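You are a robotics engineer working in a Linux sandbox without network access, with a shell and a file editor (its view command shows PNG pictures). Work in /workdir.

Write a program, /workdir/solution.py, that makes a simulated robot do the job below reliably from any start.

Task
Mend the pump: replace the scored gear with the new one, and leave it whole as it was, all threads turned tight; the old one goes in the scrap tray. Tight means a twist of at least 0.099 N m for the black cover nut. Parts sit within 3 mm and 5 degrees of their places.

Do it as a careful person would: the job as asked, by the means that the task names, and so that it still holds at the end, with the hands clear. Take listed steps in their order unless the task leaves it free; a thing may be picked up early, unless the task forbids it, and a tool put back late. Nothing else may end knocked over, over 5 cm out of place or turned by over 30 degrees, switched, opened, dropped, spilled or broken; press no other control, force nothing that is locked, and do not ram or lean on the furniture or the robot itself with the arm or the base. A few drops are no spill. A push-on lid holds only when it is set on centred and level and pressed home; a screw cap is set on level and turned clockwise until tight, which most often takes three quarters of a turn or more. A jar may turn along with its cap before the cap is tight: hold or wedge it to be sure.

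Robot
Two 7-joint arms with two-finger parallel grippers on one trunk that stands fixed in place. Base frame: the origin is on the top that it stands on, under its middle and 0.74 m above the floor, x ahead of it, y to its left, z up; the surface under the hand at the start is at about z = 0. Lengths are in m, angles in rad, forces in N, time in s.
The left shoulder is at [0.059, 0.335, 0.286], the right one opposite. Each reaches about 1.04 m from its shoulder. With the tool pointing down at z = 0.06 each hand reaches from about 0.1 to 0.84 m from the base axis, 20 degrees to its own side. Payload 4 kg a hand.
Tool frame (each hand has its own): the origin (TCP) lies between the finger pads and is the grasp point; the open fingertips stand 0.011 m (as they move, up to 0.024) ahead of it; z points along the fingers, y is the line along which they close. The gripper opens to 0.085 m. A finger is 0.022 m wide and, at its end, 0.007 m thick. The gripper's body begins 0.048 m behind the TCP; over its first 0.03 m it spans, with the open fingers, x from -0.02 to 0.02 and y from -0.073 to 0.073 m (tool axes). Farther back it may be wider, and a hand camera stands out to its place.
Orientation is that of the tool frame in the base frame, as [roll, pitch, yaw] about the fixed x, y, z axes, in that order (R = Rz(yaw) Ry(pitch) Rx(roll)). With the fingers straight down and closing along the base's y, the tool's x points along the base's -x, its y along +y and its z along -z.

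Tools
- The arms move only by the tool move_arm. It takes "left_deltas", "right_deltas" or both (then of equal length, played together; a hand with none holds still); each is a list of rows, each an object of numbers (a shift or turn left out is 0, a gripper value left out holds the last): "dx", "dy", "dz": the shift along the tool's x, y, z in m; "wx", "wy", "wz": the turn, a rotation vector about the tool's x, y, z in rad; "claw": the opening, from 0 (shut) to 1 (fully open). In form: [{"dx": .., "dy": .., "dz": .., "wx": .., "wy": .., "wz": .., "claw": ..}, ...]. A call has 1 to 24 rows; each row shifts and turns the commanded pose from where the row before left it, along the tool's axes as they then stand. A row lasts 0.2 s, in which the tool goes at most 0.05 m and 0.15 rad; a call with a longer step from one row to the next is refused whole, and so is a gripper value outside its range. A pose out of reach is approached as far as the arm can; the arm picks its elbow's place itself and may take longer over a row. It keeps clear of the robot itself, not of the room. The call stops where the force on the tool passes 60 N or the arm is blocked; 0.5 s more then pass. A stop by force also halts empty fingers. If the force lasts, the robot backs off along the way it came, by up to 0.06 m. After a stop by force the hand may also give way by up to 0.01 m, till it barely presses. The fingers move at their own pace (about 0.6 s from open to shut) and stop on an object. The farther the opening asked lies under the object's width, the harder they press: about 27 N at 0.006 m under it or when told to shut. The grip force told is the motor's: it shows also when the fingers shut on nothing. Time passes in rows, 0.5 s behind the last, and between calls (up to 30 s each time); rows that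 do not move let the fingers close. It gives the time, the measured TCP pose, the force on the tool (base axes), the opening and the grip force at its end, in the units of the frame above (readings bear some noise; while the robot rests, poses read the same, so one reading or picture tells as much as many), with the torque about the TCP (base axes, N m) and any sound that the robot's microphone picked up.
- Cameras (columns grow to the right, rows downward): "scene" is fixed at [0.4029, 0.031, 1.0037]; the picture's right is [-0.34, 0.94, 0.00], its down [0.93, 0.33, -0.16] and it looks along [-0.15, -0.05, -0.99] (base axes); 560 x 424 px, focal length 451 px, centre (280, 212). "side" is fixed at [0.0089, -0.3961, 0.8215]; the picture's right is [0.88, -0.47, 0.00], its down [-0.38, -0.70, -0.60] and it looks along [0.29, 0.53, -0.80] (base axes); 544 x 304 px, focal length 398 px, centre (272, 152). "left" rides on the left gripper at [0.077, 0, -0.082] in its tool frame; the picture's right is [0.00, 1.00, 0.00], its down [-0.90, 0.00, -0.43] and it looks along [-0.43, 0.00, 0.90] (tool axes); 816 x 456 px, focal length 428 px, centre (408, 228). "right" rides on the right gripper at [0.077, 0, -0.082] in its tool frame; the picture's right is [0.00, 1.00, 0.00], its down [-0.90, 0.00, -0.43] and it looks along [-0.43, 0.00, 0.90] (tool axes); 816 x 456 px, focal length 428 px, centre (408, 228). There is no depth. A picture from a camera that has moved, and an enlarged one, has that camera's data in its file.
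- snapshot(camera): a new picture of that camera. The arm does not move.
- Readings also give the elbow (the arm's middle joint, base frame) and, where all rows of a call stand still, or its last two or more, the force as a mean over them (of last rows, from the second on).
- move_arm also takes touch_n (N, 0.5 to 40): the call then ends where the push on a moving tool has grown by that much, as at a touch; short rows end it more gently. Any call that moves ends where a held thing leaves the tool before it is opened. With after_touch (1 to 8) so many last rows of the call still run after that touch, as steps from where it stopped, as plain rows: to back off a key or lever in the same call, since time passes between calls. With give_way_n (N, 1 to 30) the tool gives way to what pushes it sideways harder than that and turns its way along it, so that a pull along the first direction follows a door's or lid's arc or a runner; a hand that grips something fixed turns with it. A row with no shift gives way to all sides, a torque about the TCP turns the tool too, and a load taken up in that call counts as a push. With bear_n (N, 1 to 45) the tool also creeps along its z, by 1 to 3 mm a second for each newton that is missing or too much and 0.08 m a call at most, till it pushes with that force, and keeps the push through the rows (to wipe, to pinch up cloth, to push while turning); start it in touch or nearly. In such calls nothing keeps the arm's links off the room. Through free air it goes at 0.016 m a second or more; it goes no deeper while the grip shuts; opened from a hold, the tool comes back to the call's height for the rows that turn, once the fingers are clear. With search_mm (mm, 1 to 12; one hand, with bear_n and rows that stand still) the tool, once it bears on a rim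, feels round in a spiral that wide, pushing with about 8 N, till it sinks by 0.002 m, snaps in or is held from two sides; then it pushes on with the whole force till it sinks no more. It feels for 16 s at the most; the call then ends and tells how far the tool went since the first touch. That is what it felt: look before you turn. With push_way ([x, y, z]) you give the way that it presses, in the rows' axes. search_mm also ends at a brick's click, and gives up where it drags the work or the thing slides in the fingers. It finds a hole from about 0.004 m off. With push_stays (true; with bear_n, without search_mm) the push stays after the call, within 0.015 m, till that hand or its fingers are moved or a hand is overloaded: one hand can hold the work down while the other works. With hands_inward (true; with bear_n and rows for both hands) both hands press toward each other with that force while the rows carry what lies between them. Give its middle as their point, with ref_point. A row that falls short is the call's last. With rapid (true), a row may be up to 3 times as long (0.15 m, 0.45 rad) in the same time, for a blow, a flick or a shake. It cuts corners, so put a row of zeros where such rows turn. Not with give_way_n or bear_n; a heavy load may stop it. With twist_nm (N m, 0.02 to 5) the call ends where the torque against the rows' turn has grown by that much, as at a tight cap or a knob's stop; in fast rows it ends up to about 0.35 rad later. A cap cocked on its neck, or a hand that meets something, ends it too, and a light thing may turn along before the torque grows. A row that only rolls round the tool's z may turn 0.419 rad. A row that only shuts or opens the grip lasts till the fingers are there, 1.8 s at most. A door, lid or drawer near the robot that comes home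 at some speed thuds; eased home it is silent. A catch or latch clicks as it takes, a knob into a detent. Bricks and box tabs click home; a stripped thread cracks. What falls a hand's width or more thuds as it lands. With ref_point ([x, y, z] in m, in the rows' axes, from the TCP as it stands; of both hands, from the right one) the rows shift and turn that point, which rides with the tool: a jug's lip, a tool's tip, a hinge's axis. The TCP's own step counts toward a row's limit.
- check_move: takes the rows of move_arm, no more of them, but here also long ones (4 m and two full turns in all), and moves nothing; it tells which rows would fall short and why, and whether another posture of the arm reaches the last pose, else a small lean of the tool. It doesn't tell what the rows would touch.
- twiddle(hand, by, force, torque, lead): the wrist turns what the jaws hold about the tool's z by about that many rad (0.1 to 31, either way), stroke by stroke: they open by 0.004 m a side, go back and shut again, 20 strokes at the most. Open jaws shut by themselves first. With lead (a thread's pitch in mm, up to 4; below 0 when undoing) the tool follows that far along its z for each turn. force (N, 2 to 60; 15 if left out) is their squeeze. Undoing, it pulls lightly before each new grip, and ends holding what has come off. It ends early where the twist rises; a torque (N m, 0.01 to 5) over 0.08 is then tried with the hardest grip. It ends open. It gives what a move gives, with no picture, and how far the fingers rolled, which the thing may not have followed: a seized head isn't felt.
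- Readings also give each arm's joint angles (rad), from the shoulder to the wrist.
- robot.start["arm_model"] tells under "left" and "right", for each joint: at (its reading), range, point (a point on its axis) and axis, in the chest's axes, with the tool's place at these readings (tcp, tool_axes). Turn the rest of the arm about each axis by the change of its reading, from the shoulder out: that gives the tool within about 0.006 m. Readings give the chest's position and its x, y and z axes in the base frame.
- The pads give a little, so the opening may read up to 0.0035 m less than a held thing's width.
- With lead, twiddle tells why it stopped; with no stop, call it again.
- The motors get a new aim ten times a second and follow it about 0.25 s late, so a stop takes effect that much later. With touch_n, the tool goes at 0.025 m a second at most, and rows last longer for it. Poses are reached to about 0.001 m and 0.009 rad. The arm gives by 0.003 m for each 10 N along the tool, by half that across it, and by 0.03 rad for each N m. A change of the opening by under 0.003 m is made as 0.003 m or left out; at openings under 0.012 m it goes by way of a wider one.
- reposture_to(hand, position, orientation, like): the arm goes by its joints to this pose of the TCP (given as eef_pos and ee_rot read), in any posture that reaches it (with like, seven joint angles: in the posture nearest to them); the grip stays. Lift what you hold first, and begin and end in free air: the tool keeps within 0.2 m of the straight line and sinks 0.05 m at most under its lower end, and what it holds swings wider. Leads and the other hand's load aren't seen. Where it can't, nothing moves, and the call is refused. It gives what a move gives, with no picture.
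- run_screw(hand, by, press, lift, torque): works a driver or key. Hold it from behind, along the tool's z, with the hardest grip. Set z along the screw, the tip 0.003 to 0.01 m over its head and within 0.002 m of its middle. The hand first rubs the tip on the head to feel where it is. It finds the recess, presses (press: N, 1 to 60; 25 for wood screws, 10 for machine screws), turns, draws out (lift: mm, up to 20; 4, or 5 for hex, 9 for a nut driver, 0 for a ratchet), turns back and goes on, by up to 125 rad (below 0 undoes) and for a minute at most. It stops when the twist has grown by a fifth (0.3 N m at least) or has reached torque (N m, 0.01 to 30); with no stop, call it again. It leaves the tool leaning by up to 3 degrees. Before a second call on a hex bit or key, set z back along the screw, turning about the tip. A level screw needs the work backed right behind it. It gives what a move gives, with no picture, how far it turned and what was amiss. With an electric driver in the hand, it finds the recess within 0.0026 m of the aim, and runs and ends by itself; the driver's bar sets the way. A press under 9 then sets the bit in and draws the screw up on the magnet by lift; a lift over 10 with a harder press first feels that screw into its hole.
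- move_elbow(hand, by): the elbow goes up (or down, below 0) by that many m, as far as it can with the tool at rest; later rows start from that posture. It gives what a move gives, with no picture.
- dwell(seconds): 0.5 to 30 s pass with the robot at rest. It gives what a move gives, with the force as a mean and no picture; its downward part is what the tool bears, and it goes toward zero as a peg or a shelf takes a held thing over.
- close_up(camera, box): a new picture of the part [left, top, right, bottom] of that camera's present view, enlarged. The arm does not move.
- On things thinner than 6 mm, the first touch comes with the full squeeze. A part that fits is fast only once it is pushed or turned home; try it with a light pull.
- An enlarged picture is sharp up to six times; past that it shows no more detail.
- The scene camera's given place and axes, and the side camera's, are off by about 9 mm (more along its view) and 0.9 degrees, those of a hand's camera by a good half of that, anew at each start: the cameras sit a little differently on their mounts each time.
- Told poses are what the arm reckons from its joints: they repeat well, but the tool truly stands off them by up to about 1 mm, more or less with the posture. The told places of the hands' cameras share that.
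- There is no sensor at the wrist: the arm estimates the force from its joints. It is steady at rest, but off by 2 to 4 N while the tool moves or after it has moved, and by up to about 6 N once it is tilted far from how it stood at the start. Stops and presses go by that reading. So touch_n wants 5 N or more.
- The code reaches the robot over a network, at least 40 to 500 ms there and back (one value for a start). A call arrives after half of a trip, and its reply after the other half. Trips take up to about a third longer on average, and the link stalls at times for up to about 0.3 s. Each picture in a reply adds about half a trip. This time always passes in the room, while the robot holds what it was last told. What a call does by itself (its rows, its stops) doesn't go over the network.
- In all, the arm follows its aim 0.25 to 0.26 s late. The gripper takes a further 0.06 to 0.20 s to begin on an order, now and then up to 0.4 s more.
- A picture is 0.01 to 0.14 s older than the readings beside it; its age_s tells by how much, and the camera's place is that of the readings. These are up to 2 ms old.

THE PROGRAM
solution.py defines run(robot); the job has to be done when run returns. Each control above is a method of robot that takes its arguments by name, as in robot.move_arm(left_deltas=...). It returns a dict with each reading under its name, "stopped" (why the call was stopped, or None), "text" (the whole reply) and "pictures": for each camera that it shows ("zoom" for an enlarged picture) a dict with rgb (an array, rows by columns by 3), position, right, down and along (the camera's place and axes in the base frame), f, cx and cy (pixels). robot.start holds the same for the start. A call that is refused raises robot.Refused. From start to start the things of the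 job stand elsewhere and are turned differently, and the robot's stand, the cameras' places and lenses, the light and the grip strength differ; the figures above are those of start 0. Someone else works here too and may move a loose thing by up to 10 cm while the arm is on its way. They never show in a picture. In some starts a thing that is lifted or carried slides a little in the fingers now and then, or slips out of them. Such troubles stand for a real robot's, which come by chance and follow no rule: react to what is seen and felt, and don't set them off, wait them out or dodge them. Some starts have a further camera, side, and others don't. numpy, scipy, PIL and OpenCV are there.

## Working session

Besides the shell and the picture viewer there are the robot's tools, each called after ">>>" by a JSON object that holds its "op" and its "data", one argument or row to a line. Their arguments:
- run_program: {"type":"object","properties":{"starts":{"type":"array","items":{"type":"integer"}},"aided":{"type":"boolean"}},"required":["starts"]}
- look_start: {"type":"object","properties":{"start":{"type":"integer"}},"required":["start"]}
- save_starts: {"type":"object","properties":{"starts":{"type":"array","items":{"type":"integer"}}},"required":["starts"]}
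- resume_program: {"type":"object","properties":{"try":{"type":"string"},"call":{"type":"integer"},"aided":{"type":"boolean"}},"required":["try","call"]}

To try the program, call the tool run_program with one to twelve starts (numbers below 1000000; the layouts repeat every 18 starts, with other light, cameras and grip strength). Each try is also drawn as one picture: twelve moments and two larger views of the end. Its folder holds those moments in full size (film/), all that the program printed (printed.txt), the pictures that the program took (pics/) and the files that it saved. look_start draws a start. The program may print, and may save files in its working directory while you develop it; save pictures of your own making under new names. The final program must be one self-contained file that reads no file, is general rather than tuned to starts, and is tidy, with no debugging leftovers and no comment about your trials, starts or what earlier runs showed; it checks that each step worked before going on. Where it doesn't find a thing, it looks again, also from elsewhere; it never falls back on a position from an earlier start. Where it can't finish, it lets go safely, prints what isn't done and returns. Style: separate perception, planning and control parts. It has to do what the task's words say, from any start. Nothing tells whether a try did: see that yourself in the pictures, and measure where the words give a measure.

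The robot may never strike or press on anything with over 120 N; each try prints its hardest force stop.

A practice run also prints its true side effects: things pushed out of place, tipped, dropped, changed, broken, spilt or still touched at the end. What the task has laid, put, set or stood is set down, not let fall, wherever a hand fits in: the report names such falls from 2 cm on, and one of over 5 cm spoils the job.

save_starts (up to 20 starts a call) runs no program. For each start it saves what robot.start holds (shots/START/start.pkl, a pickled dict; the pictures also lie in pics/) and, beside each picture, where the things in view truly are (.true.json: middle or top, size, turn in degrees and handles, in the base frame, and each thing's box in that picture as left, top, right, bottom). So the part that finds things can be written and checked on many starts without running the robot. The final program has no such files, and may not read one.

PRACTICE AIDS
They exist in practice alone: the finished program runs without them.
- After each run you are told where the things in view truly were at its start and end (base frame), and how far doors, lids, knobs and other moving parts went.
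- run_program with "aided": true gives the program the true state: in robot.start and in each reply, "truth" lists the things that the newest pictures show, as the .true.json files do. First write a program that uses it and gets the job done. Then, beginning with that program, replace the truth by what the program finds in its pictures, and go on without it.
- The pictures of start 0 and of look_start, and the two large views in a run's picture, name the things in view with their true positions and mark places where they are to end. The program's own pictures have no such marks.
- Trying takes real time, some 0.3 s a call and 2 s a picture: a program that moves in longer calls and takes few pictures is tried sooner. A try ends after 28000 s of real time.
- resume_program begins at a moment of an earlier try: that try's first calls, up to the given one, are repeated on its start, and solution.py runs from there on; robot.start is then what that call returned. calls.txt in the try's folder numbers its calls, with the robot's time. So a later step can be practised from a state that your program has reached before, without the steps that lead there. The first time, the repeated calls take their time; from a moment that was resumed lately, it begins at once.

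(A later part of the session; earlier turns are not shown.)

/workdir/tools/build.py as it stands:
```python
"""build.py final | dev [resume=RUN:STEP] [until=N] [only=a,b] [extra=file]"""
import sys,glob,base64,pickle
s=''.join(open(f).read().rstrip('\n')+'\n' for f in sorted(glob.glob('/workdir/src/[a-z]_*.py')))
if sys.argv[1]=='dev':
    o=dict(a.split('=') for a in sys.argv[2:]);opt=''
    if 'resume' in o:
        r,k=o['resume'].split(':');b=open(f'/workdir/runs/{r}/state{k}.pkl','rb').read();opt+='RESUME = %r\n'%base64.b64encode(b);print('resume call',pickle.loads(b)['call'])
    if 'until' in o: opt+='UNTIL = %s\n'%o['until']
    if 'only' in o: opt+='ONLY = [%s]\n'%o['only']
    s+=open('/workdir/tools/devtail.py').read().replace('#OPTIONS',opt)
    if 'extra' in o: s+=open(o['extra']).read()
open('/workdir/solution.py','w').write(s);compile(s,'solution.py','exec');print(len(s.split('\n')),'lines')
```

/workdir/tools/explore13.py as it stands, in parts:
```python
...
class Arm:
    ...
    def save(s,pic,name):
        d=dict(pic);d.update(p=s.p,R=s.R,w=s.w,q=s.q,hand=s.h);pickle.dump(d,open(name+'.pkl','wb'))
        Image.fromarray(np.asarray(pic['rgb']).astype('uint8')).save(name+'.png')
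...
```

```bash
cd /workdir; sed -n '14,52p' runs/016_start1/log.txt | cut -c1-170; echo ...; grep height runs/016_start1/log.txt | awk '{printf "%s ",$4}'; tail -24 runs/016_start1/log.txt | cut -c1-170
```

```text
19 36s MOUNT True [-2.33 -1.35 -6.85] [ 7.94  1.03 -4.87]
20 42s   l move 22  (329.9 20.6 359.7) y179.9 t25.4 err [-0.1  0.6 -0.3] [-1 -1 -1] w 19.5 ff 0 F [1 3 1] q [-0.8  2.1]  
21 42s   l move 1  (330.0 20.8 359.6) y-180.0 t25.4 err [ 0.   0.8 -0.4] [ 1 -1  0] w 19.5 ff 0 F [1 3 0] q [-0.8  2.1]  
23 44s   l move 1  (330.0 20.7 359.6) y-179.9 t25.4 err [ 0.   0.7 -0.4] [-1 -1  1] w 85.1 ff 0 F [2 3 1] q [-0.8  2.1]  
25 44s    fit#11 pump(True) (294.0 52.5 0.2) y0.1 t0.1 sup 0.94 n 660 mv [-1.   0.6  0.2] 0.1 TRUE [294.  52.  51.] -90.0 0
26 44s    fit#12 tray() (294.6 51.7 -0.2) y0.1 t0.0 sup 0.60 n 134 mv [-0.4 -2.  -0.2] 0.1 TRUE [ 343. -149.   15.] -87.0 0
27 44s    fit#13 tray() (301.7 240.7 0.0) y0.1 t0.0 sup 0.20 n 134 mv [2.9 7.  0. ] 0.1 TRUE [ 343. -149.   15.] -87.0 0
28 44s    fit#14 tray() (343.5 -149.3 -0.2) y91.7 t0.0 sup 0.68 n 109 mv [-0.3 -4.3 -0.2] -0.8 TRUE [ 343. -149.   15.] -87.0 0
29 44s    fit#15 gear() (194.5 256.1 14.0) y8.1 t0.0 sup 0.86 n 827 mv [0.1 0.8 0. ] -2.3 TRUE [195. 256.  37.] 80.0 0
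29 44s STEP 1 taking off nut 1
30 50s   l move 1  (330.0 20.7 359.5) y-179.9 t25.4 err [ 0.   0.7 -0.5] [-1 -1  1] w 19.8 ff 0 F [2 3 0] q [-0.8  2.1]  
31 52s   l move 7  (294.0 104.0 145.6) y179.9 t0.2 err [ 0.1  0.6 -0.4] [ 4  0 -4] w 19.8 ff 0 F [ 1  1 -1] q [-0.7  2. ]  
32 52s    fit#16 pump(True) (293.9 52.4 0.1) y0.1 t0.0 sup 0.92 n 618 mv [-0.1 -0.  -0.1] -0.0 TRUE [294.  52.  51.] -90.0 0
33 52s    fit#17 nut() (293.8 103.5 76.3) y0.0 t0.0 sup 0.70 n 319 mv [-0.1  0.1  0. ] -0.0 TRUE [294. 103.  82.] -90.0 0
34 54s   l move 3  (294.3 104.2 120.1) y179.9 t0.2 err [0.5 0.7 0.8] [ 4  2 -2] w 19.8 ff 0 F [0 0 1] q [-0.7  1.9]  
35 54s    fit#18 nut() (294.5 103.7 76.3) y-0.0 t0.0 sup 0.61 n 319 mv [0.7 0.1 0. ] -0.0 TRUE [294. 103.  82.] -90.0 0
36 56s   l move 4 tou 8 (294.4 103.5 103.4) y179.9 t0.4 err [-0.1 -0.2 -0. ] [-7 -4 -1] w 19.8 ff 0 F [1 1 1] q [-0.7  1.9]  
37 58s   l move 3  (294.5 103.6 103.3) y179.9 t0.2 err [ 0.  -0.1 -0.1] [ 4  2 -1] w 19.8 ff 0 F [0 1 1] q [-0.7  1.9]  
38 58s    fit#19 pump(True) (294.2 52.5 0.5) y0.1 t0.1 sup 0.86 n 537 mv [0.3 0.1 0.4] -0.0 TRUE [294.  52.  51.] -90.0 0
38 58s    fit#19 nut() (294.2 103.5 76.8) y-0.0 t0.0 sup 0.88 n 319 mv [-0.7 -0.3 -0. ] -0.0 TRUE [294. 103.  82.] -90.0 0
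38 58s    height 76.13
39 60s   l move 2  (294.3 103.5 104.3) y179.9 t0.3 err [ 0.  -0.   0.4] [-4  4 -1] w 12.8 ff 19 F [2 2 2] q [-0.7  1.9]  
40 61s   l move 3  (294.2 103.6 104.2) y-149.9 t0.2 err [-0.1  0.   0.2] [-1 -1  3] w 13.1 ff 19 F [0 0 0] q [-0.5  1.5]  
41 65s   l move 16  (294.1 103.4 104.7) y60.4 t0.4 err [-0.3 -0.1  0. ] [-7 -1  8] w 13.1 ff 19 F [1 2 2] q [ 0.5 -1.5]  
42 70s   l move 20  (294.6 103.2 103.7) y179.5 t0.1 err [ 0.3 -0.3 -1. ] [ 2  0 -8] w 20.5 ff 0 F [0 0 1] q [-0.6  1.9]  
43 70s    fit#20 pump(True) (294.1 52.3 0.5) y-0.1 t0.0 sup 0.86 n 536 mv [-0.2 -0.3 -0.1] -0.1 TRUE [294.  52.  51.] -90.0 0
43 70s    fit#20 nut() (294.1 103.3 77.5) y-120.3 t0.0 sup 0.89 n 318 mv [-0.1  0.  -0. ] -0.1 TRUE [294. 103.  83.] 150.0 0
43 70s    height 76.88
44 72s   l move 2  (294.6 103.4 104.6) y179.7 t0.1 err [ 0.4  0.1 -0. ] [ 2 -2  0] w 12.8 ff 20 F [2 1 2] q [-0.6  1.9]  
45 76s   l move 18  (294.0 103.1 105.3) y60.1 t0.3 err [ 0.3  0.3 -0.1] [ 0 -3  7] w 12.8 ff 19 F [0 2 2] q [ 0.5 -1.4]  
46 81s   l move 20  (293.4 103.4 104.1) y179.1 t0.4 err [-0.8  0.1 -1.3] [ -4   5 -10] w 20.5 ff 0 F [1 2 0] q [-0.7  1.9]  
47 81s    fit#21 pump(True) (293.9 52.4 0.3) y-0.0 t0.1 sup 0.85 n 535 mv [-0.2  0.1 -0.1] 0.1 TRUE [294.  52.  51.] -90.0 0
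47 81s    fit#21 nut() (293.8 103.5 78.3) y120.2 t0.0 sup 0.85 n 315 mv [-0.2  0.  -0. ] 0.5 TRUE [294. 103.  83.] 30.0 0
47 81s    height 77.70
48 83s   l move 2  (293.8 103.3 105.4) y-179.8 t0.3 err [-0.2 -0.2  0.1] [ 6  0 -1] w 12.8 ff 19 F [0 1 0] q [-0.7  1.9]  
49 87s   l move 18  (294.1 103.8 106.0) y60.8 t0.6 err [-0.  -0.1 -0.2] [ 7 -6 10] w 12.8 ff 20 F [1 3 4] q [ 0.5 -1.5]  
50 93s   l move 20  (293.8 103.2 105.0) y179.9 t0.2 err [-0.2 -0.3 -1.2] [-2  4 -6] w 20.5 ff 0 F [1 1 0] q [-0.7  1.8]  
51 93s    fit#22 pump(True) (293.9 52.3 0.4) y0.1 t0.1 sup 0.88 n 538 mv [-0.1 -0.1  0.1] 0.1 TRUE [294.  52.  51.] -90.0 0
51 93s    fit#22 nut() (293.9 103.4 79.2) y1.0 t0.0 sup 0.88 n 316 mv [-0.1  0.  -0. ] 0.7 TRUE [294. 103.  84.] -89.0 0
...
76.13 76.88 77.70 78.68 79.32 80.23 81.08 82.07 82.83 83.60 71 149s    fit#27 pump(True) (294.4 52.4 0.4) y0.0 t0.1 sup 0.83 n 556 mv [-0.   0.2 -0. ] -0.1 TRUE [294.  52.  51.] -90.0 0
71 149s    fit#27 nut() (294.3 103.3 83.3) y120.6 t0.0 sup 0.89 n 315 mv [-0.1 -0.  -0. ] -0.0 TRUE [294. 103.  88.] 31.0 0
71 149s    height 82.83
72 150s   l move 2  (294.2 103.2 109.5) y-179.2 t0.2 err [-0.2 -0.1 -0.9] [4 0 2] w 12.8 ff 20 F [1 0 0] q [-0.7  1.8]  
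73 155s   l move 18  (294.4 103.3 110.1) y60.6 t0.4 err [-0.2 -0.4 -1.1] [0 0 0] w 12.8 ff 20 F [ 1  1 -1] q [ 0.4 -1.5]  
74 160s   l move 20  (294.9 103.8 109.8) y-179.4 t0.1 err [ 0.5  0.5 -1.4] [-2  2 -1] w 20.5 ff 0 F [1 2 0] q [-0.7  1.8]  
75 160s    fit#28 pump(True) (294.3 52.3 0.4) y0.0 t0.1 sup 0.87 n 557 mv [-0.1 -0.  -0. ] 0.0 TRUE [294.  52.  51.] -90.0 0
75 160s    fit#28 nut() (294.2 103.4 84.1) y0.3 t0.0 sup 0.86 n 319 mv [-0.1  0.  -0. ] -0.4 TRUE [294. 103.  89.] -90.0 0
75 160s    height 83.60
76 162s   l move 2  (294.6 103.3 109.9) y-179.8 t0.2 err [ 0.3 -0.1 -1.3] [ 1  3 -2] w 12.8 ff 20 F [0 1 1] q [-0.7  1.9]  
77 167s   l move 18  (294.0 103.0 110.5) y60.2 t0.4 err [ 0.1 -0.3 -1.5] [-2 -2 -2] w 12.8 ff 20 F [1 2 2] q [ 0.4 -1.5]  
78 169s   l move 4 tou 8 (294.0 102.8 117.4) y60.2 t0.4 err [ 0.1 -0.5 -1.6] [-2 -2 -2] w 12.8 ff 20 F [2 2 0] q [ 0.4 -1.6]  
79 170s   l move 2  (293.3 102.8 145.2) y60.2 t0.4 err [-0.6 -0.5 -1.3] [-2 -2 -2] w 12.8 ff 19 F [0 1 0] q [ 0.5 -1.6]  
80 174s   l move 17  (427.2 52.8 145.8) y-59.9 t0.2 err [ 0.5 -0.8 -0.7] [ 2 -2  3] w 12.8 ff 20 F [0 1 1] q [-0.1  0.4]  
81 174s    fit#29 nut() (427.0 53.0 121.3) y120.0 t0.6 sup 0.71 n 206 mv [-0.5  0.7  1. ] -0.2 TRUE [427.  53. 127.] 30.0 0
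83 177s   l move 7  (423.8 52.7 34.9) y-59.9 t0.7 err [-0.5  0.1 -1.6] [0 2 0] w 12.8 ff 20 F [2 0 0] q [-0.1  0.4]  
84 177s    fit#31 nut() (423.7 52.6 11.4) y120.1 t0.6 sup 0.78 n 203 mv [ 0.3 -0.5  0.9] 0.0 TRUE [423.  53.  16.] 30.0 1
85 178s   l move 2 tou 8 (424.1 53.8 27.7) y-59.9 t0.2 err [0.2 0.5 0.2] [ 4 -1 -1] w 12.8 ff 19 F [0 2 1] q [-0.1  0.3]  
86 179s   l move 1 tou 7 (424.3 53.7 28.1) y-59.9 t0.2 err [0.4 0.4 0.7] [ 4 -1 -1] w 12.8 ff 20 F [0 2 0] q [-0.1  0.3]  
87 181s   l move 5 tou 7 (424.1 53.6 24.3) y-59.9 t0.2 err [0.2 0.3 4. ] [ 4 -1 -1] w 12.8 ff 19 F [1 1 2] q [-0.1  0.3] STOP stopped in row 5 (left hand): the force on t
88 182s   l move 1  (424.2 53.6 24.2) y-59.9 t0.2 err [ 0.1  0.  -0.1] [0 0 0] w 20.5 ff 0 F [1 1 1] q [-0.1  0.3]  
89 184s   l move 5  (424.4 53.2 146.1) y-59.9 t0.2 err [ 0.3 -0.4  0.1] [-2 -1  0] w 20.5 ff 0 F [3 1 0] q [-0.1  0.4]  
90 184s    fit#32 nut() (424.1 53.7 0.0) y120.1 t0.0 sup 0.67 n 319 mv [0.1 0.7 0. ] 0.1 TRUE [424.  54.   6.] 30.0 0
91 188s   l move 13  (421.4 400.9 438.7) y9.9 t0.3 err [ 1.4  0.9 -1.3] [-2  5 -5] w 20.5 ff 0 F [0 1 0] q [0.3 0.1]  
```

```bash
cd /workdir; python tools/build.py dev
```

```text
1515 lines
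```

>>> {"op": "run_program", "data": {
  "starts": [19,22,25,20],
  "aided": true
}}

```text
start 19: the program ran to its end; ended at 475 s after 227 calls; force stops 0; side effects: none; picture: runs/017_start19/film.png
truly, at the start (base frame, m): drive gear middle [0.294, 0.031, 0.075], turned -72.0 degrees; new gear middle [0.195, 0.256, 0.037], turned 80.0 degrees; gear cover middle [0.294, 0.056, 0.082], turned -90.0 degrees; black cover nut middle [0.294, 0.103, 0.082], turned -90.0 degrees; black cover nut middle [0.256, 0.009, 0.082], turned -90.0 degrees; black cover nut middle [0.332, 0.009, 0.082], turned -90.0 degrees; scrap tray top [0.343, -0.149, 0.004], turned -87.0 degrees; gear pump leaflet middle [0.599, 0.108, 0.133], turned -90.0 degrees; scrap tray middle [0.343, -0.149, 0.015], turned -87.0 degrees; gear pump body middle [0.294, 0.052, 0.051], turned -90.0 degrees; gear board middle [0.296, 0.245, 0.007], turned -90.0 degrees; oil pump board middle [0.294, 0.052, 0.011], turned -90.0 degrees; blue work t-shirt middle [0.265, -0.423, 0.039], its own corners (two of the hem, then the upper outer ends) [[0.145, -0.367, 0.002], [0.22, -0.399, 0.002], [0.245, -0.489, 0.001], [0.197, -0.295, 0.001]], the middle of its top edge [0.384, -0.445, 0.002], 14% lying open
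truly, at the end (base frame, m): drive gear middle [0.293, 0.031, 0.075], turned -72.0 degrees; new gear middle [0.195, 0.256, 0.037], turned 80.0 degrees; gear cover middle [0.294, 0.056, 0.082], turned -90.0 degrees; black cover nut middle [0.423, 0.052, 0.006], turned 30.0 degrees; black cover nut middle [0.423, -0.001, 0.006], turned 30.0 degrees; black cover nut middle [0.423, 0.109, 0.006], turned 30.0 degrees; scrap tray top [0.343, -0.149, 0.004], turned -87.0 degrees; gear pump body middle [0.293, 0.053, 0.051], turned -90.0 degrees; oil pump board middle [0.294, 0.052, 0.011], turned -90.0 degrees; gear board middle [0.296, 0.245, 0.007], turned -90.0 degrees; scrap tray middle [0.343, -0.149, 0.015], turned -87.0 degrees; gear pump leaflet middle [0.599, 0.108, 0.133], turned -90.0 degrees; blue work t-shirt middle [0.265, -0.423, 0.039], its own corners (two of the hem, then the upper outer ends) [[0.145, -0.367, 0.002], [0.22, -0.399, 0.002], [0.245, -0.489, 0.001], [0.197, -0.295, 0.001]], the middle of its top edge [0.384, -0.445, 0.002], 14% lying open
Stopped: the cover has left the fingers. Not done: taking off the cover, scrapping the scored gear, fitting the new gear, putting the cover back, putting nut 1 back, putting nut 2 back, putting nut 3 back, tightening nut 1, tightening nut 2, tightening nut 3, checking the work.
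File "solution.py", line 957, in travel
    self.rise()
    ~~~~~~~~~^^
  File "solution.py", line 953, in rise
    self.run(self.reach.path(self.aim, at_height(self.aim, height), 0.025))
    ~~~~~~~~^^^^^^^^^^^^^^^^^^^^^^^^^^^^^^^^^^^^^^^^^^^^^^^^^^^^^^^^^^^^^^^
  File "solution.py", line 917, in run
    stopped = self.play(steps, **options)
  File "solution.py", line 912, in play
    raise Setback(f"the {self.load.name} has left the fingers")
<run_path>.Setback: the cover has left the fingers

start 22: the program ran to its end; ended at 479 s after 235 calls; force stops 0; side effects: gear cover is still touched; picture: runs/017_start22/film.png
truly, at the start (base frame, m): drive gear middle [0.294, -0.039, 0.075], turned -72.0 degrees; new gear middle [0.2, 0.168, 0.037], turned 67.0 degrees; gear cover middle [0.294, -0.015, 0.082], turned -90.0 degrees; black cover nut middle [0.294, 0.033, 0.082], turned -90.0 degrees; black cover nut middle [0.256, -0.061, 0.082], turned -90.0 degrees; black cover nut middle [0.332, -0.061, 0.082], turned -90.0 degrees; scrap tray top [0.296, -0.247, 0.004], turned -116.0 degrees; gear pump leaflet middle [0.599, 0.037, 0.133], turned -90.0 degrees; scrap tray middle [0.296, -0.247, 0.015], turned -116.0 degrees; blue work t-shirt middle [0.264, -0.494, 0.039], its own corners (two of the hem, then the upper outer ends) [[0.145, -0.437, 0.002], [0.22, -0.47, 0.002], [0.245, -0.56, 0.001], [0.197, -0.366, 0.001]], the middle of its top edge [0.384, -0.516, 0.002], 14% lying open; gear pump body middle [0.294, -0.018, 0.051], turned -90.0 degrees; oil pump board middle [0.294, -0.018, 0.011], turned -90.0 degrees; gear board middle [0.296, 0.175, 0.007], turned -90.0 degrees
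truly, at the end (base frame, m): drive gear middle [0.294, -0.04, 0.075], turned -72.0 degrees; new gear middle [0.2, 0.168, 0.037], turned 67.0 degrees; gear cover middle [0.41, 0.399, 0.413], turned 10.0 degrees; black cover nut middle [0.424, -0.019, 0.006], turned 30.0 degrees; black cover nut middle [0.423, -0.073, 0.006], turned 30.0 degrees; black cover nut middle [0.424, 0.041, 0.006], turned 30.0 degrees; scored gear middle [0.294, -0.008, 0.067], turned -90.0 degrees; scrap tray top [0.296, -0.247, 0.004], turned -116.0 degrees; folded work t-shirt middle [0.516, 0.434, 0.029], turned -89.0 degrees; blue work t-shirt middle [0.264, -0.494, 0.039], its own corners (two of the hem, then the upper outer ends) [[0.145, -0.437, 0.002], [0.22, -0.47, 0.002], [0.245, -0.56, 0.001], [0.197, -0.366, 0.001]], the middle of its top edge [0.384, -0.516, 0.002], 14% lying open; folded work t-shirt middle [0.508, 0.432, 0.009], turned -91.0 degrees
Stopped: the cover stopped short of its place. Not done: taking off the cover, scrapping the scored gear, fitting the new gear, putting the cover back, putting nut 1 back, putting nut 2 back, putting nut 3 back, tightening nut 1, tightening nut 2, tightening nut 3, checking the work.

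start 25: the program ran to its end; ended at 480 s after 236 calls; force stops 0; side effects: gear cover is still touched; picture: runs/017_start25/film.png
truly, at the start (base frame, m): drive gear middle [0.223, -0.11, 0.075], turned -72.0 degrees; new gear middle [0.147, 0.12, 0.037], turned 152.0 degrees; gear cover middle [0.223, -0.085, 0.082], turned -90.0 degrees; black cover nut middle [0.223, -0.038, 0.082], turned -90.0 degrees; black cover nut middle [0.185, -0.132, 0.082], turned -90.0 degrees; black cover nut middle [0.261, -0.132, 0.082], turned -90.0 degrees; scrap tray top [0.245, -0.275, 0.004], turned -87.0 degrees; gear pump leaflet middle [0.528, -0.034, 0.133], turned -90.0 degrees; crane pump handle middle [0.751, -0.281, 0.374], turned to -0.0 degrees (shut 0.0, open 40.0); blue work t-shirt middle [0.194, -0.564, 0.039], its own corners (two of the hem, then the upper outer ends) [[0.075, -0.508, 0.002], [0.15, -0.541, 0.002], [0.175, -0.63, 0.001], [0.126, -0.436, 0.001]], the middle of its top edge [0.313, -0.586, 0.002], 14% lying open; gear pump body middle [0.223, -0.089, 0.051], turned -90.0 degrees; oil pump board middle [0.223, -0.089, 0.011], turned -90.0 degrees
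truly, at the end (base frame, m): drive gear middle [0.223, -0.109, 0.075], turned -72.0 degrees; new gear middle [0.147, 0.12, 0.037], turned 152.0 degrees; gear cover middle [0.413, 0.398, 0.417], turned 10.0 degrees; black cover nut middle [0.352, -0.088, 0.006], turned 30.0 degrees; black cover nut middle [0.352, -0.142, 0.006], turned 30.0 degrees; black cover nut middle [0.353, -0.028, 0.006], turned 30.0 degrees; scored gear middle [0.223, -0.078, 0.067], turned -90.0 degrees; scrap tray top [0.245, -0.275, 0.004], turned -87.0 degrees; folded work t-shirt middle [0.445, 0.363, 0.029], turned -89.0 degrees; folded work t-shirt middle [0.438, 0.361, 0.009], turned -91.0 degrees
truly, parts that move: crane pump handle turns from 0 (shut) to 40 (open) degrees: -0 at the start, -0 to -0 on the way, -0 at the end
Stopped: the cover stopped short of its place. Not done: taking off the cover, scrapping the scored gear, fitting the new gear, putting the cover back, putting nut 1 back, putting nut 2 back, putting nut 3 back, tightening nut 1, tightening nut 2, tightening nut 3, checking the work.

start 20: the program ran to its end; ended at 499 s after 238 calls; force stops 0; side effects: gear cover is still touched; picture: runs/017_start20/film.png
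truly, at the start (base frame, m): drive gear middle [0.294, 0.031, 0.075], turned -72.0 degrees; new gear middle [0.266, 0.265, 0.037], turned -171.0 degrees; gear cover middle [0.294, 0.056, 0.082], turned -90.0 degrees; black cover nut middle [0.294, 0.103, 0.082], turned -90.0 degrees; black cover nut middle [0.256, 0.009, 0.082], turned -90.0 degrees; black cover nut middle [0.332, 0.009, 0.082], turned -90.0 degrees; scrap tray top [0.351, -0.16, 0.004], turned -106.0 degrees; gear pump leaflet middle [0.6, 0.111, 0.133], turned -89.0 degrees; gear pump body middle [0.294, 0.052, 0.051], turned -90.0 degrees; gear board middle [0.296, 0.245, 0.007], turned -90.0 degrees; scrap tray middle [0.351, -0.16, 0.015], turned -106.0 degrees; oil pump board middle [0.294, 0.052, 0.011], turned -90.0 degrees; blue work t-shirt middle [0.265, -0.423, 0.039], its own corners (two of the hem, then the upper outer ends) [[0.145, -0.367, 0.002], [0.22, -0.399, 0.002], [0.245, -0.489, 0.001], [0.197, -0.295, 0.001]], the middle of its top edge [0.384, -0.445, 0.002], 14% lying open; folded work t-shirt middle [0.516, 0.505, 0.029], turned -89.0 degrees
truly, at the end (base frame, m): drive gear middle [0.293, 0.03, 0.075], turned -72.0 degrees; new gear middle [0.266, 0.265, 0.037], turned -171.0 degrees; gear cover middle [0.41, 0.4, 0.419], turned 10.0 degrees; black cover nut middle [0.422, 0.051, 0.006], turned 30.0 degrees; black cover nut middle [0.422, -0.003, 0.006], turned 30.0 degrees; black cover nut middle [0.422, 0.111, 0.006], turned 30.0 degrees; scored gear middle [0.293, 0.062, 0.067], turned -90.0 degrees; scrap tray top [0.351, -0.16, 0.004], turned -106.0 degrees; blue work t-shirt middle [0.265, -0.423, 0.039], its own corners (two of the hem, then the upper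 outer ends) [[0.145, -0.367, 0.002], [0.22, -0.399, 0.002], [0.245, -0.489, 0.001], [0.197, -0.295, 0.001]], the middle of its top edge [0.384, -0.445, 0.002], 14% lying open; folded work t-shirt middle [0.516, 0.505, 0.029], turned -89.0 degrees
Stopped: the cover stopped short of its place. Not done: taking off the cover, scrapping the scored gear, fitting the new gear, putting the cover back, putting nut 1 back, putting nut 2 back, putting nut 3 back, tightening nut 1, tightening nut 2, tightening nut 3, checking the work.
```

```bash
cd /workdir; for s in 19 22 25 20; do echo == $s; sed -n '/STEP 4/,$p' runs/017_start$s/log.txt | cut -c1-165 | head -$([ $s = 22 ] && echo 24 || echo 24) | tail -$([ $s = 22 -o $s = 19 ] && echo 20 || echo 12); done
```

```text
== 19
221 466s    fit#71 cover() (293.2 52.8 68.3) y0.0 t0.0 sup 0.85 n 440 mv [-0.3 -0.   0. ] -0.1 TRUE [293.  56.  82.] -90.0 0
222 468s   l move 2  (293.7 47.6 127.1) y-90.2 t0.2 err [ 0.5 -0.2  0.6] [-3 -2 -4] w 40.4 ff 0 F [1 2 2] q [-0.   0.7]  
223 468s    fit#72 cover() (293.4 52.9 68.3) y0.0 t0.0 sup 0.83 n 419 mv [0.1 0.1 0. ] -0.0 TRUE [293.  56.  82.] -90.0 0
224 470s   l move 5 tou 8 (293.7 48.3 102.2) y-90.1 t0.2 err [ 0.3  0.4 -0.6] [-4 -2 -3] w 40.4 ff 0 F [-1  1  2] q [-0.   0.7]  
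225 472s   l move 2  (293.5 48.1 103.3) y-89.6 t0.4 err [0.1 0.2 0.5] [ 6 -4  6] w 26.0 ff 25 F [-1  1  1] q [0.  0.7]  
226 474s   l move 9 tou 25 (293.4 47.2 129.4) y-89.6 t0.4 err [  0.   -0.7 -14.4] [ 4 -6  6] w 0.0 ff 15 F [0 0 4] q [-0.   0.7] STOP stopped in row 7 (left hand): t
226 474s SETBACK the cover has left the fingers
227 475s   l move 2  (293.0 48.0 153.0) y-89.6 t0.4 err [-0.4  0.8 -3.4] [0 0 0] w 0.0 ff 18 F [0 1 1] q [-0.   0.7] STOP stopped in row 2 (left hand): the held thin
227 475s SETBACK the cover has left the fingers
227 475s Traceback (most recent call last):
  File "solution.py", line 1512, in run
    try: _run(Proxy(robot))
         ~~~~^^^^^^^^^^^^^^
  File "solution.py", line 1410, in run
    job.withdraw()
    ~~~~~~~~~~~~^^
  File "solution.py", line 1397, in withdraw
    self.arm.travel(self.arm.rest)
    ~~~~~~~~~~~~~~~^^^^^^^^^^^^^^^
  File "solution.py", line 957, in travel
== 22
216 454s STEP 4 taking off the cover
217 456s   l move 1  (423.7 40.5 146.7) y-59.9 t0.8 err [-0.7 -0.2  0.7] [ 4 -1  3] w 40.3 ff 0 F [ 0  0 -2] q [0.1 0.4]  
218 457s   l move 5  (294.6 -24.0 146.8) y-90.0 t0.1 err [0.6 0.4 0.8] [-2  2  0] w 40.3 ff 0 F [2 0 0] q [-0.1  0.5]  
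219 457s    fit#69 pump(True) (294.8 -19.1 1.0) y-0.1 t0.2 sup 0.86 n 587 mv [0.8 0.2 0.5] -0.0 TRUE [294. -19.  51.] -90.0 0
220 457s    fit#70 cover() (294.4 -19.4 69.0) y-0.1 t0.0 sup 0.80 n 449 mv [-0.2 -0.   0. ] -0.0 TRUE [294. -15.  82.] -90.0 0
221 459s   l move 2  (294.4 -25.1 126.7) y-89.9 t0.3 err [ 0.  -0.7 -0.5] [-2  5  3] w 40.3 ff 0 F [-1  0  2] q [-0.1  0.6]  
222 459s    fit#71 cover() (294.3 -19.7 69.0) y-0.0 t0.0 sup 0.78 n 424 mv [-0.1 -0.3 -0. ] 0.0 TRUE [294. -15.  82.] -90.0 0
223 461s   l move 5 tou 8 (294.3 -24.8 103.3) y-89.9 t0.2 err [ 0.  -0.1 -0.2] [ 2 -4  2] w 40.3 ff 0 F [ 0 -1  1] q [-0.1  0.5]  
224 463s   l move 2  (293.9 -24.8 103.3) y-90.0 t0.2 err [-0.4 -0.1 -0.2] [-2  4  1] w 26.0 ff 22 F [1 0 1] q [-0.1  0.5]  
225 465s   l move 9 tou 25 (294.2 -25.3 144.9) y-90.0 t0.1 err [-0.1 -0.6  0.4] [-2  0  0] w 26.0 ff 22 F [ 1  0 -5] q [-0.1  0.5]  
226 466s   l move 1  (293.7 -24.5 156.4) y-90.0 t0.1 err [-0.6  0.2  0.9] [-2  0  0] w 26.0 ff 22 F [ 1  0 -5] q [-0.1  0.5]  
227 468s   l move 6  (436.6 51.3 155.1) y-89.9 t0.1 err [ 1.   0.4 -0.4] [ 2 -2  2] w 26.0 ff 22 F [ 0  0 -1] q [-0.1  0.9]  
228 468s    fit#72 cover() (436.6 56.4 120.1) y0.0 t0.1 sup 0.80 n 385 mv [-0.4 -0.1 -0.7] 0.0 TRUE [436.  60. 133.] -90.0 0
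230 471s   l move 7  (438.1 50.2 47.2) y-90.0 t0.1 err [-0.9 -0.7  0.2] [ 1 -2  0] w 26.0 ff 22 F [ 1  0 -1] q [-0.   0.9]  
231 471s    fit#74 cover() (438.2 55.3 12.2) y-0.1 t0.2 sup 0.85 n 384 mv [0.  0.  0.1] -0.0 TRUE [438.  59.  26.] -90.0 0
232 472s   l move 2 tou 8 (438.8 50.1 45.8) y-90.0 t0.5 err [-0.2 -0.8  6.8] [-2  5  0] w 26.0 ff 22 F [ 0  1 -2] q [-0.   0.9] STOP stopped in row 2 (left hand): th
233 474s   l move 3 tou 7 (439.2 49.7 45.9) y-90.0 t0.5 err [ 0.4 -0.4  6.9] [0 0 0] w 26.0 ff 22 F [ 1  1 -2] q [-0.1  0.9] STOP stopped in row 3 (left hand): the f
233 474s SETBACK the cover stopped short of its place
234 475s   l move 5  (438.0 49.9 156.5) y-90.0 t0.5 err [-1.2  0.2  0.3] [0 0 0] w 26.0 ff 22 F [ 1  0 -3] q [-0.1  0.9]  
235 479s   l move 14  (419.2 400.6 439.4) y10.1 t0.2 err [-0.8  0.6 -0.6] [ 3  3 -5] w 26.0 ff 22 F [ 1 -1 -2] q [0.4 0.1]  
== 25
225 464s   l move 2  (223.0 -95.0 103.1) y-89.7 t0.3 err [ 0.4 -0.5 -0.1] [-5 -2  4] w 26.0 ff 31 F [0 2 1] q [0.1 0.4]  
226 466s   l move 9 tou 25 (222.4 -95.0 144.4) y-89.7 t0.3 err [-0.2 -0.5  0.2] [-5 -2  4] w 26.0 ff 31 F [ 0  1 -2] q [0.1 0.4]  
227 467s   l move 1  (222.5 -94.4 156.5) y-89.7 t0.3 err [-0.1  0.1  0.8] [-5 -2  4] w 26.0 ff 31 F [ 0  2 -3] q [0.1 0.4]  
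228 469s   l move 6  (370.8 -18.5 155.9) y-89.7 t0.2 err [ 0.4 -0.   0.2] [2 0 1] w 26.0 ff 31 F [-2  2 -1] q [0.1 0.8]  
229 469s    fit#72 cover() (370.8 -12.6 121.2) y0.2 t0.1 sup 0.89 n 400 mv [ 0.4  0.4 -0.3] 0.1 TRUE [371.  -9. 135.] -90.0 0
231 472s   l move 7  (367.4 -21.9 46.5) y-89.7 t0.3 err [ 0.4 -0.  -0.2] [0 0 2] w 26.0 ff 31 F [ 0  2 -1] q [0.1 0.8]  
232 472s    fit#74 cover() (367.4 -16.0 11.8) y0.1 t0.0 sup 0.89 n 400 mv [-0.  0.  0.] -0.0 TRUE [367. -13.  25.] -90.0 0
233 473s   l move 2 tou 8 (367.3 -22.5 46.0) y-89.7 t0.2 err [ 0.3 -0.6  7.3] [1 0 2] w 26.0 ff 31 F [-1  2 -1] q [0.1 0.8] STOP stopped in row 2 (left hand): the fo
234 475s   l move 3 tou 7 (367.7 -22.8 46.0) y-89.7 t0.2 err [ 0.4 -0.3  7.4] [0 0 0] w 26.0 ff 30 F [ 1  2 -1] q [0.1 0.8] STOP stopped in row 3 (left hand): the fo
234 475s SETBACK the cover stopped short of its place
235 476s   l move 5  (367.1 -22.5 156.2) y-89.7 t0.3 err [-0.6  0.3  0.3] [-2  0  0] w 26.0 ff 31 F [-1  0 -2] q [0.1 0.8]  
236 480s   l move 14  (422.4 399.3 439.9) y10.1 t0.2 err [ 2.4 -0.7 -0.1] [ 2 -4 -6] w 26.0 ff 31 F [-2  1 -2] q [0.7 0.1]  
== 20
227 482s   l move 2  (292.9 46.3 102.7) y-90.0 t0.1 err [0.5 0.2 0.2] [ 2 -2  1] w 26.0 ff 38 F [ 0 -2  0] q [-0.2  0.5]  
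228 485s   l move 9 tou 25 (292.4 45.7 143.9) y-90.0 t0.1 err [-0.  -0.4  0.4] [ 2 -2  1] w 26.0 ff 38 F [ 1 -1 -3] q [-0.2  0.6]  
229 486s   l move 1  (291.9 45.5 156.4) y-89.9 t0.1 err [-0.5 -0.6  0.6] [ 2 -2  3] w 26.0 ff 38 F [ 0  0 -3] q [-0.2  0.6]  
230 487s   l move 6  (440.8 120.7 155.5) y-90.0 t0.1 err [ 1.3  0.5 -0.3] [0 0 2] w 26.0 ff 38 F [ 0 -1 -2] q [-0.1  1. ]  
231 487s    fit#74 cover() (440.8 125.4 120.7) y-0.0 t0.0 sup 0.88 n 401 mv [ 0.5 -0.  -0.1] 0.0 TRUE [441. 130. 135.] -90.0 0
233 490s   l move 7  (438.7 119.8 46.7) y-90.5 t0.1 err [-0.3 -0.5 -0.1] [ 1  1 -6] w 26.0 ff 38 F [ 0 -1 -2] q [-0.1  1. ]  
234 490s    fit#76 cover() (438.7 124.5 11.9) y-0.5 t0.1 sup 0.88 n 401 mv [-0.  0.  0.] -0.0 TRUE [440. 129.  26.] -90.0 0
235 492s   l move 2 tou 8 (439.2 119.7 45.3) y-90.2 t0.1 err [ 0.2 -0.6  6.5] [-1  3 -1] w 26.0 ff 37 F [ 0 -1 -2] q [-0.1  0.9] STOP stopped in row 2 (left hand): t
236 494s   l move 3 tou 7 (439.5 119.6 45.3) y-90.2 t0.1 err [ 0.3 -0.1  6.5] [0 0 0] w 26.0 ff 37 F [ 1 -1 -1] q [-0.1  0.9] STOP stopped in row 3 (left hand): the 
236 494s SETBACK the cover stopped short of its place
237 495s   l move 5  (439.6 119.1 156.1) y-90.2 t0.2 err [ 0.1 -0.5  0.2] [0 2 0] w 26.0 ff 38 F [ 0 -2 -2] q [-0.2  1. ]  
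238 499s   l move 14  (419.1 400.7 440.3) y10.3 t0.1 err [-0.9  0.7  0.3] [1 2 2] w 26.0 ff 38 F [ 1 -1 -3] q [0.3 0.1]  
```

```bash
cd /workdir; ls runs/017_start22/film | tr '\n' ' '; tail -5 runs/017_start22/calls.txt; ls runs/017_start22/pics | tail -4; grep -h "STOP" runs/017_start19/log.txt | tail -2 | cut -c130-; python -c "
import cv2,glob
f=sorted(glob.glob('runs/017_start22/pics/*.png'))[-2:]
from tools.rect import save
save('view/a.png',[cv2.imread(x)[...,::-1] for x in f],2)"; grep -h -B1 -A6 "covpark\|STOP" runs/006_start3/log.txt | cut -c1-150 | head -20
```

```text
00_0s.png 01_32s.png 02_58s.png 03_75s.png 04_97s.png 05_126s.png 06_166s.png 07_208s.png 08_264s.png 09_313s.png 10_395s.png 11_479s.png 231 470.9 s close_up
232 472.4 s move_arm
233 473.7 s move_arm
234 475.3 s move_arm
235 478.8 s move_arm
270_left.json
270_left.png
272_zoom.json
272_zoom.png
STOP stopped in row 7 (left hand): the held thing left the tool; the commanded pose is now the measu 
 in row 2 (left hand): the held thing left the tool; the commanded pose is now the measu 
l go t 422.6 p [0.346  0.1751 0.06  ] err mm [1.  0.1 0. ] mrad [2 0 3] w 0.0259 ff 45.3 F [ 0.4  0.  -2. ] Tz -0.15 q [-0.17  0.73 -0.96  2.21  0.98 
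STOP stopped in row 8 (left hand): the force on the tool changed by as much as was asked; the commanded pose now lies on the row's line, as far along 
l go t 425.0 p [0.3464 0.1756 0.0483] err mm [1.4 0.6 0. ] mrad [2 0 3] w 0.0259 ff 45.1 F [ 1.2  0.1 -1.2] Tz -0.33 q [-0.15  0.75 -0.92  2.22  1.03 
l grip t 427.3 p [0.3465 0.1742 0.0482] err mm [ 1.5 -0.8 -0.1] mrad [2 0 3] w 0.0851 ff 0.0 F [1.6 0.2 0.8] Tz -0.15 q [-0.14  0.75 -0.92  2.22  1.02
l go t 428.6 p [0.3455 0.1751 0.13  ] err mm [ 0.5  0.1 -0. ] mrad [6 0 3] w 0.0851 ff 0.0 F [ 0.3 -0.3 -0.5] Tz -0.13 q [-0.32  0.6  -1.16  2.14  0.7
   truth gear cover [0.347, 0.184, 0.028] -90.0 0 [0.014, 0.041] [0.118, 0.099, 0.027]
   truth black cover nut [0.434, 0.041, 0.006] -150.0 0 [0.0, 0.011] [0.013, 0.015, 0.011]
   truth black cover nut [0.433, -0.079, 0.006] -150.0 0 [0.0, 0.011] [0.013, 0.015, 0.011]
--
l go t 480.7 p [ 0.3248 -0.2437  0.0701] err mm [-0.2 -0.7  0.1] mrad [4 0 5] w 0.0128 ff 44.7 F [0.8 1.  0. ] Tz -0.26 q [ 0.83  1.12 -0.8   1.03  0.
STOP stopped in row 10 (left hand): the force on the tool changed by as much as was asked; the commanded pose now lies on the row's line, as far along
l go t 483.3 p [ 0.3248 -0.2441  0.0566] err mm [-0.2 -1.1  0. ] mrad [2 0 3] w 0.0128 ff 45.0 F [0.5 0.3 1.2] Tz 0.1 q [ 0.84  1.13 -0.79  1.04  0.75
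l grip t 484.8 p [ 0.3248 -0.244   0.0564] err mm [-0.2 -1.  -0.2] mrad [2 0 3] w 0.0848 ff 0.2 F [0.4 0.5 1. ] Tz 0.1 q [ 0.84  1.13 -0.79  1.04  0.7
l go t 486.0 p [ 0.3247 -0.2439  0.1103] err mm [-0.3 -0.9  0.3] mrad [2 0 3] w 0.0848 ff 0.1 F [ 1.  -0.1  0.3] Tz -0.29 q [ 0.84  1.07 -0.8   0.99  
   truth drive gear [0.293, -0.04, 0.075] -72.0 0 [0.044, 0.106] [0.038, 0.037, 0.062]
   truth new gear [0.25, 0.219, 0.037] 163.0 0 [0.014, 0.06] [0.038, 0.037, 0.046]
   truth gear cover [0.347, 0.184, 0.028] -90.0 0 [0.014, 0.041] [0.118, 0.099, 0.027]
```

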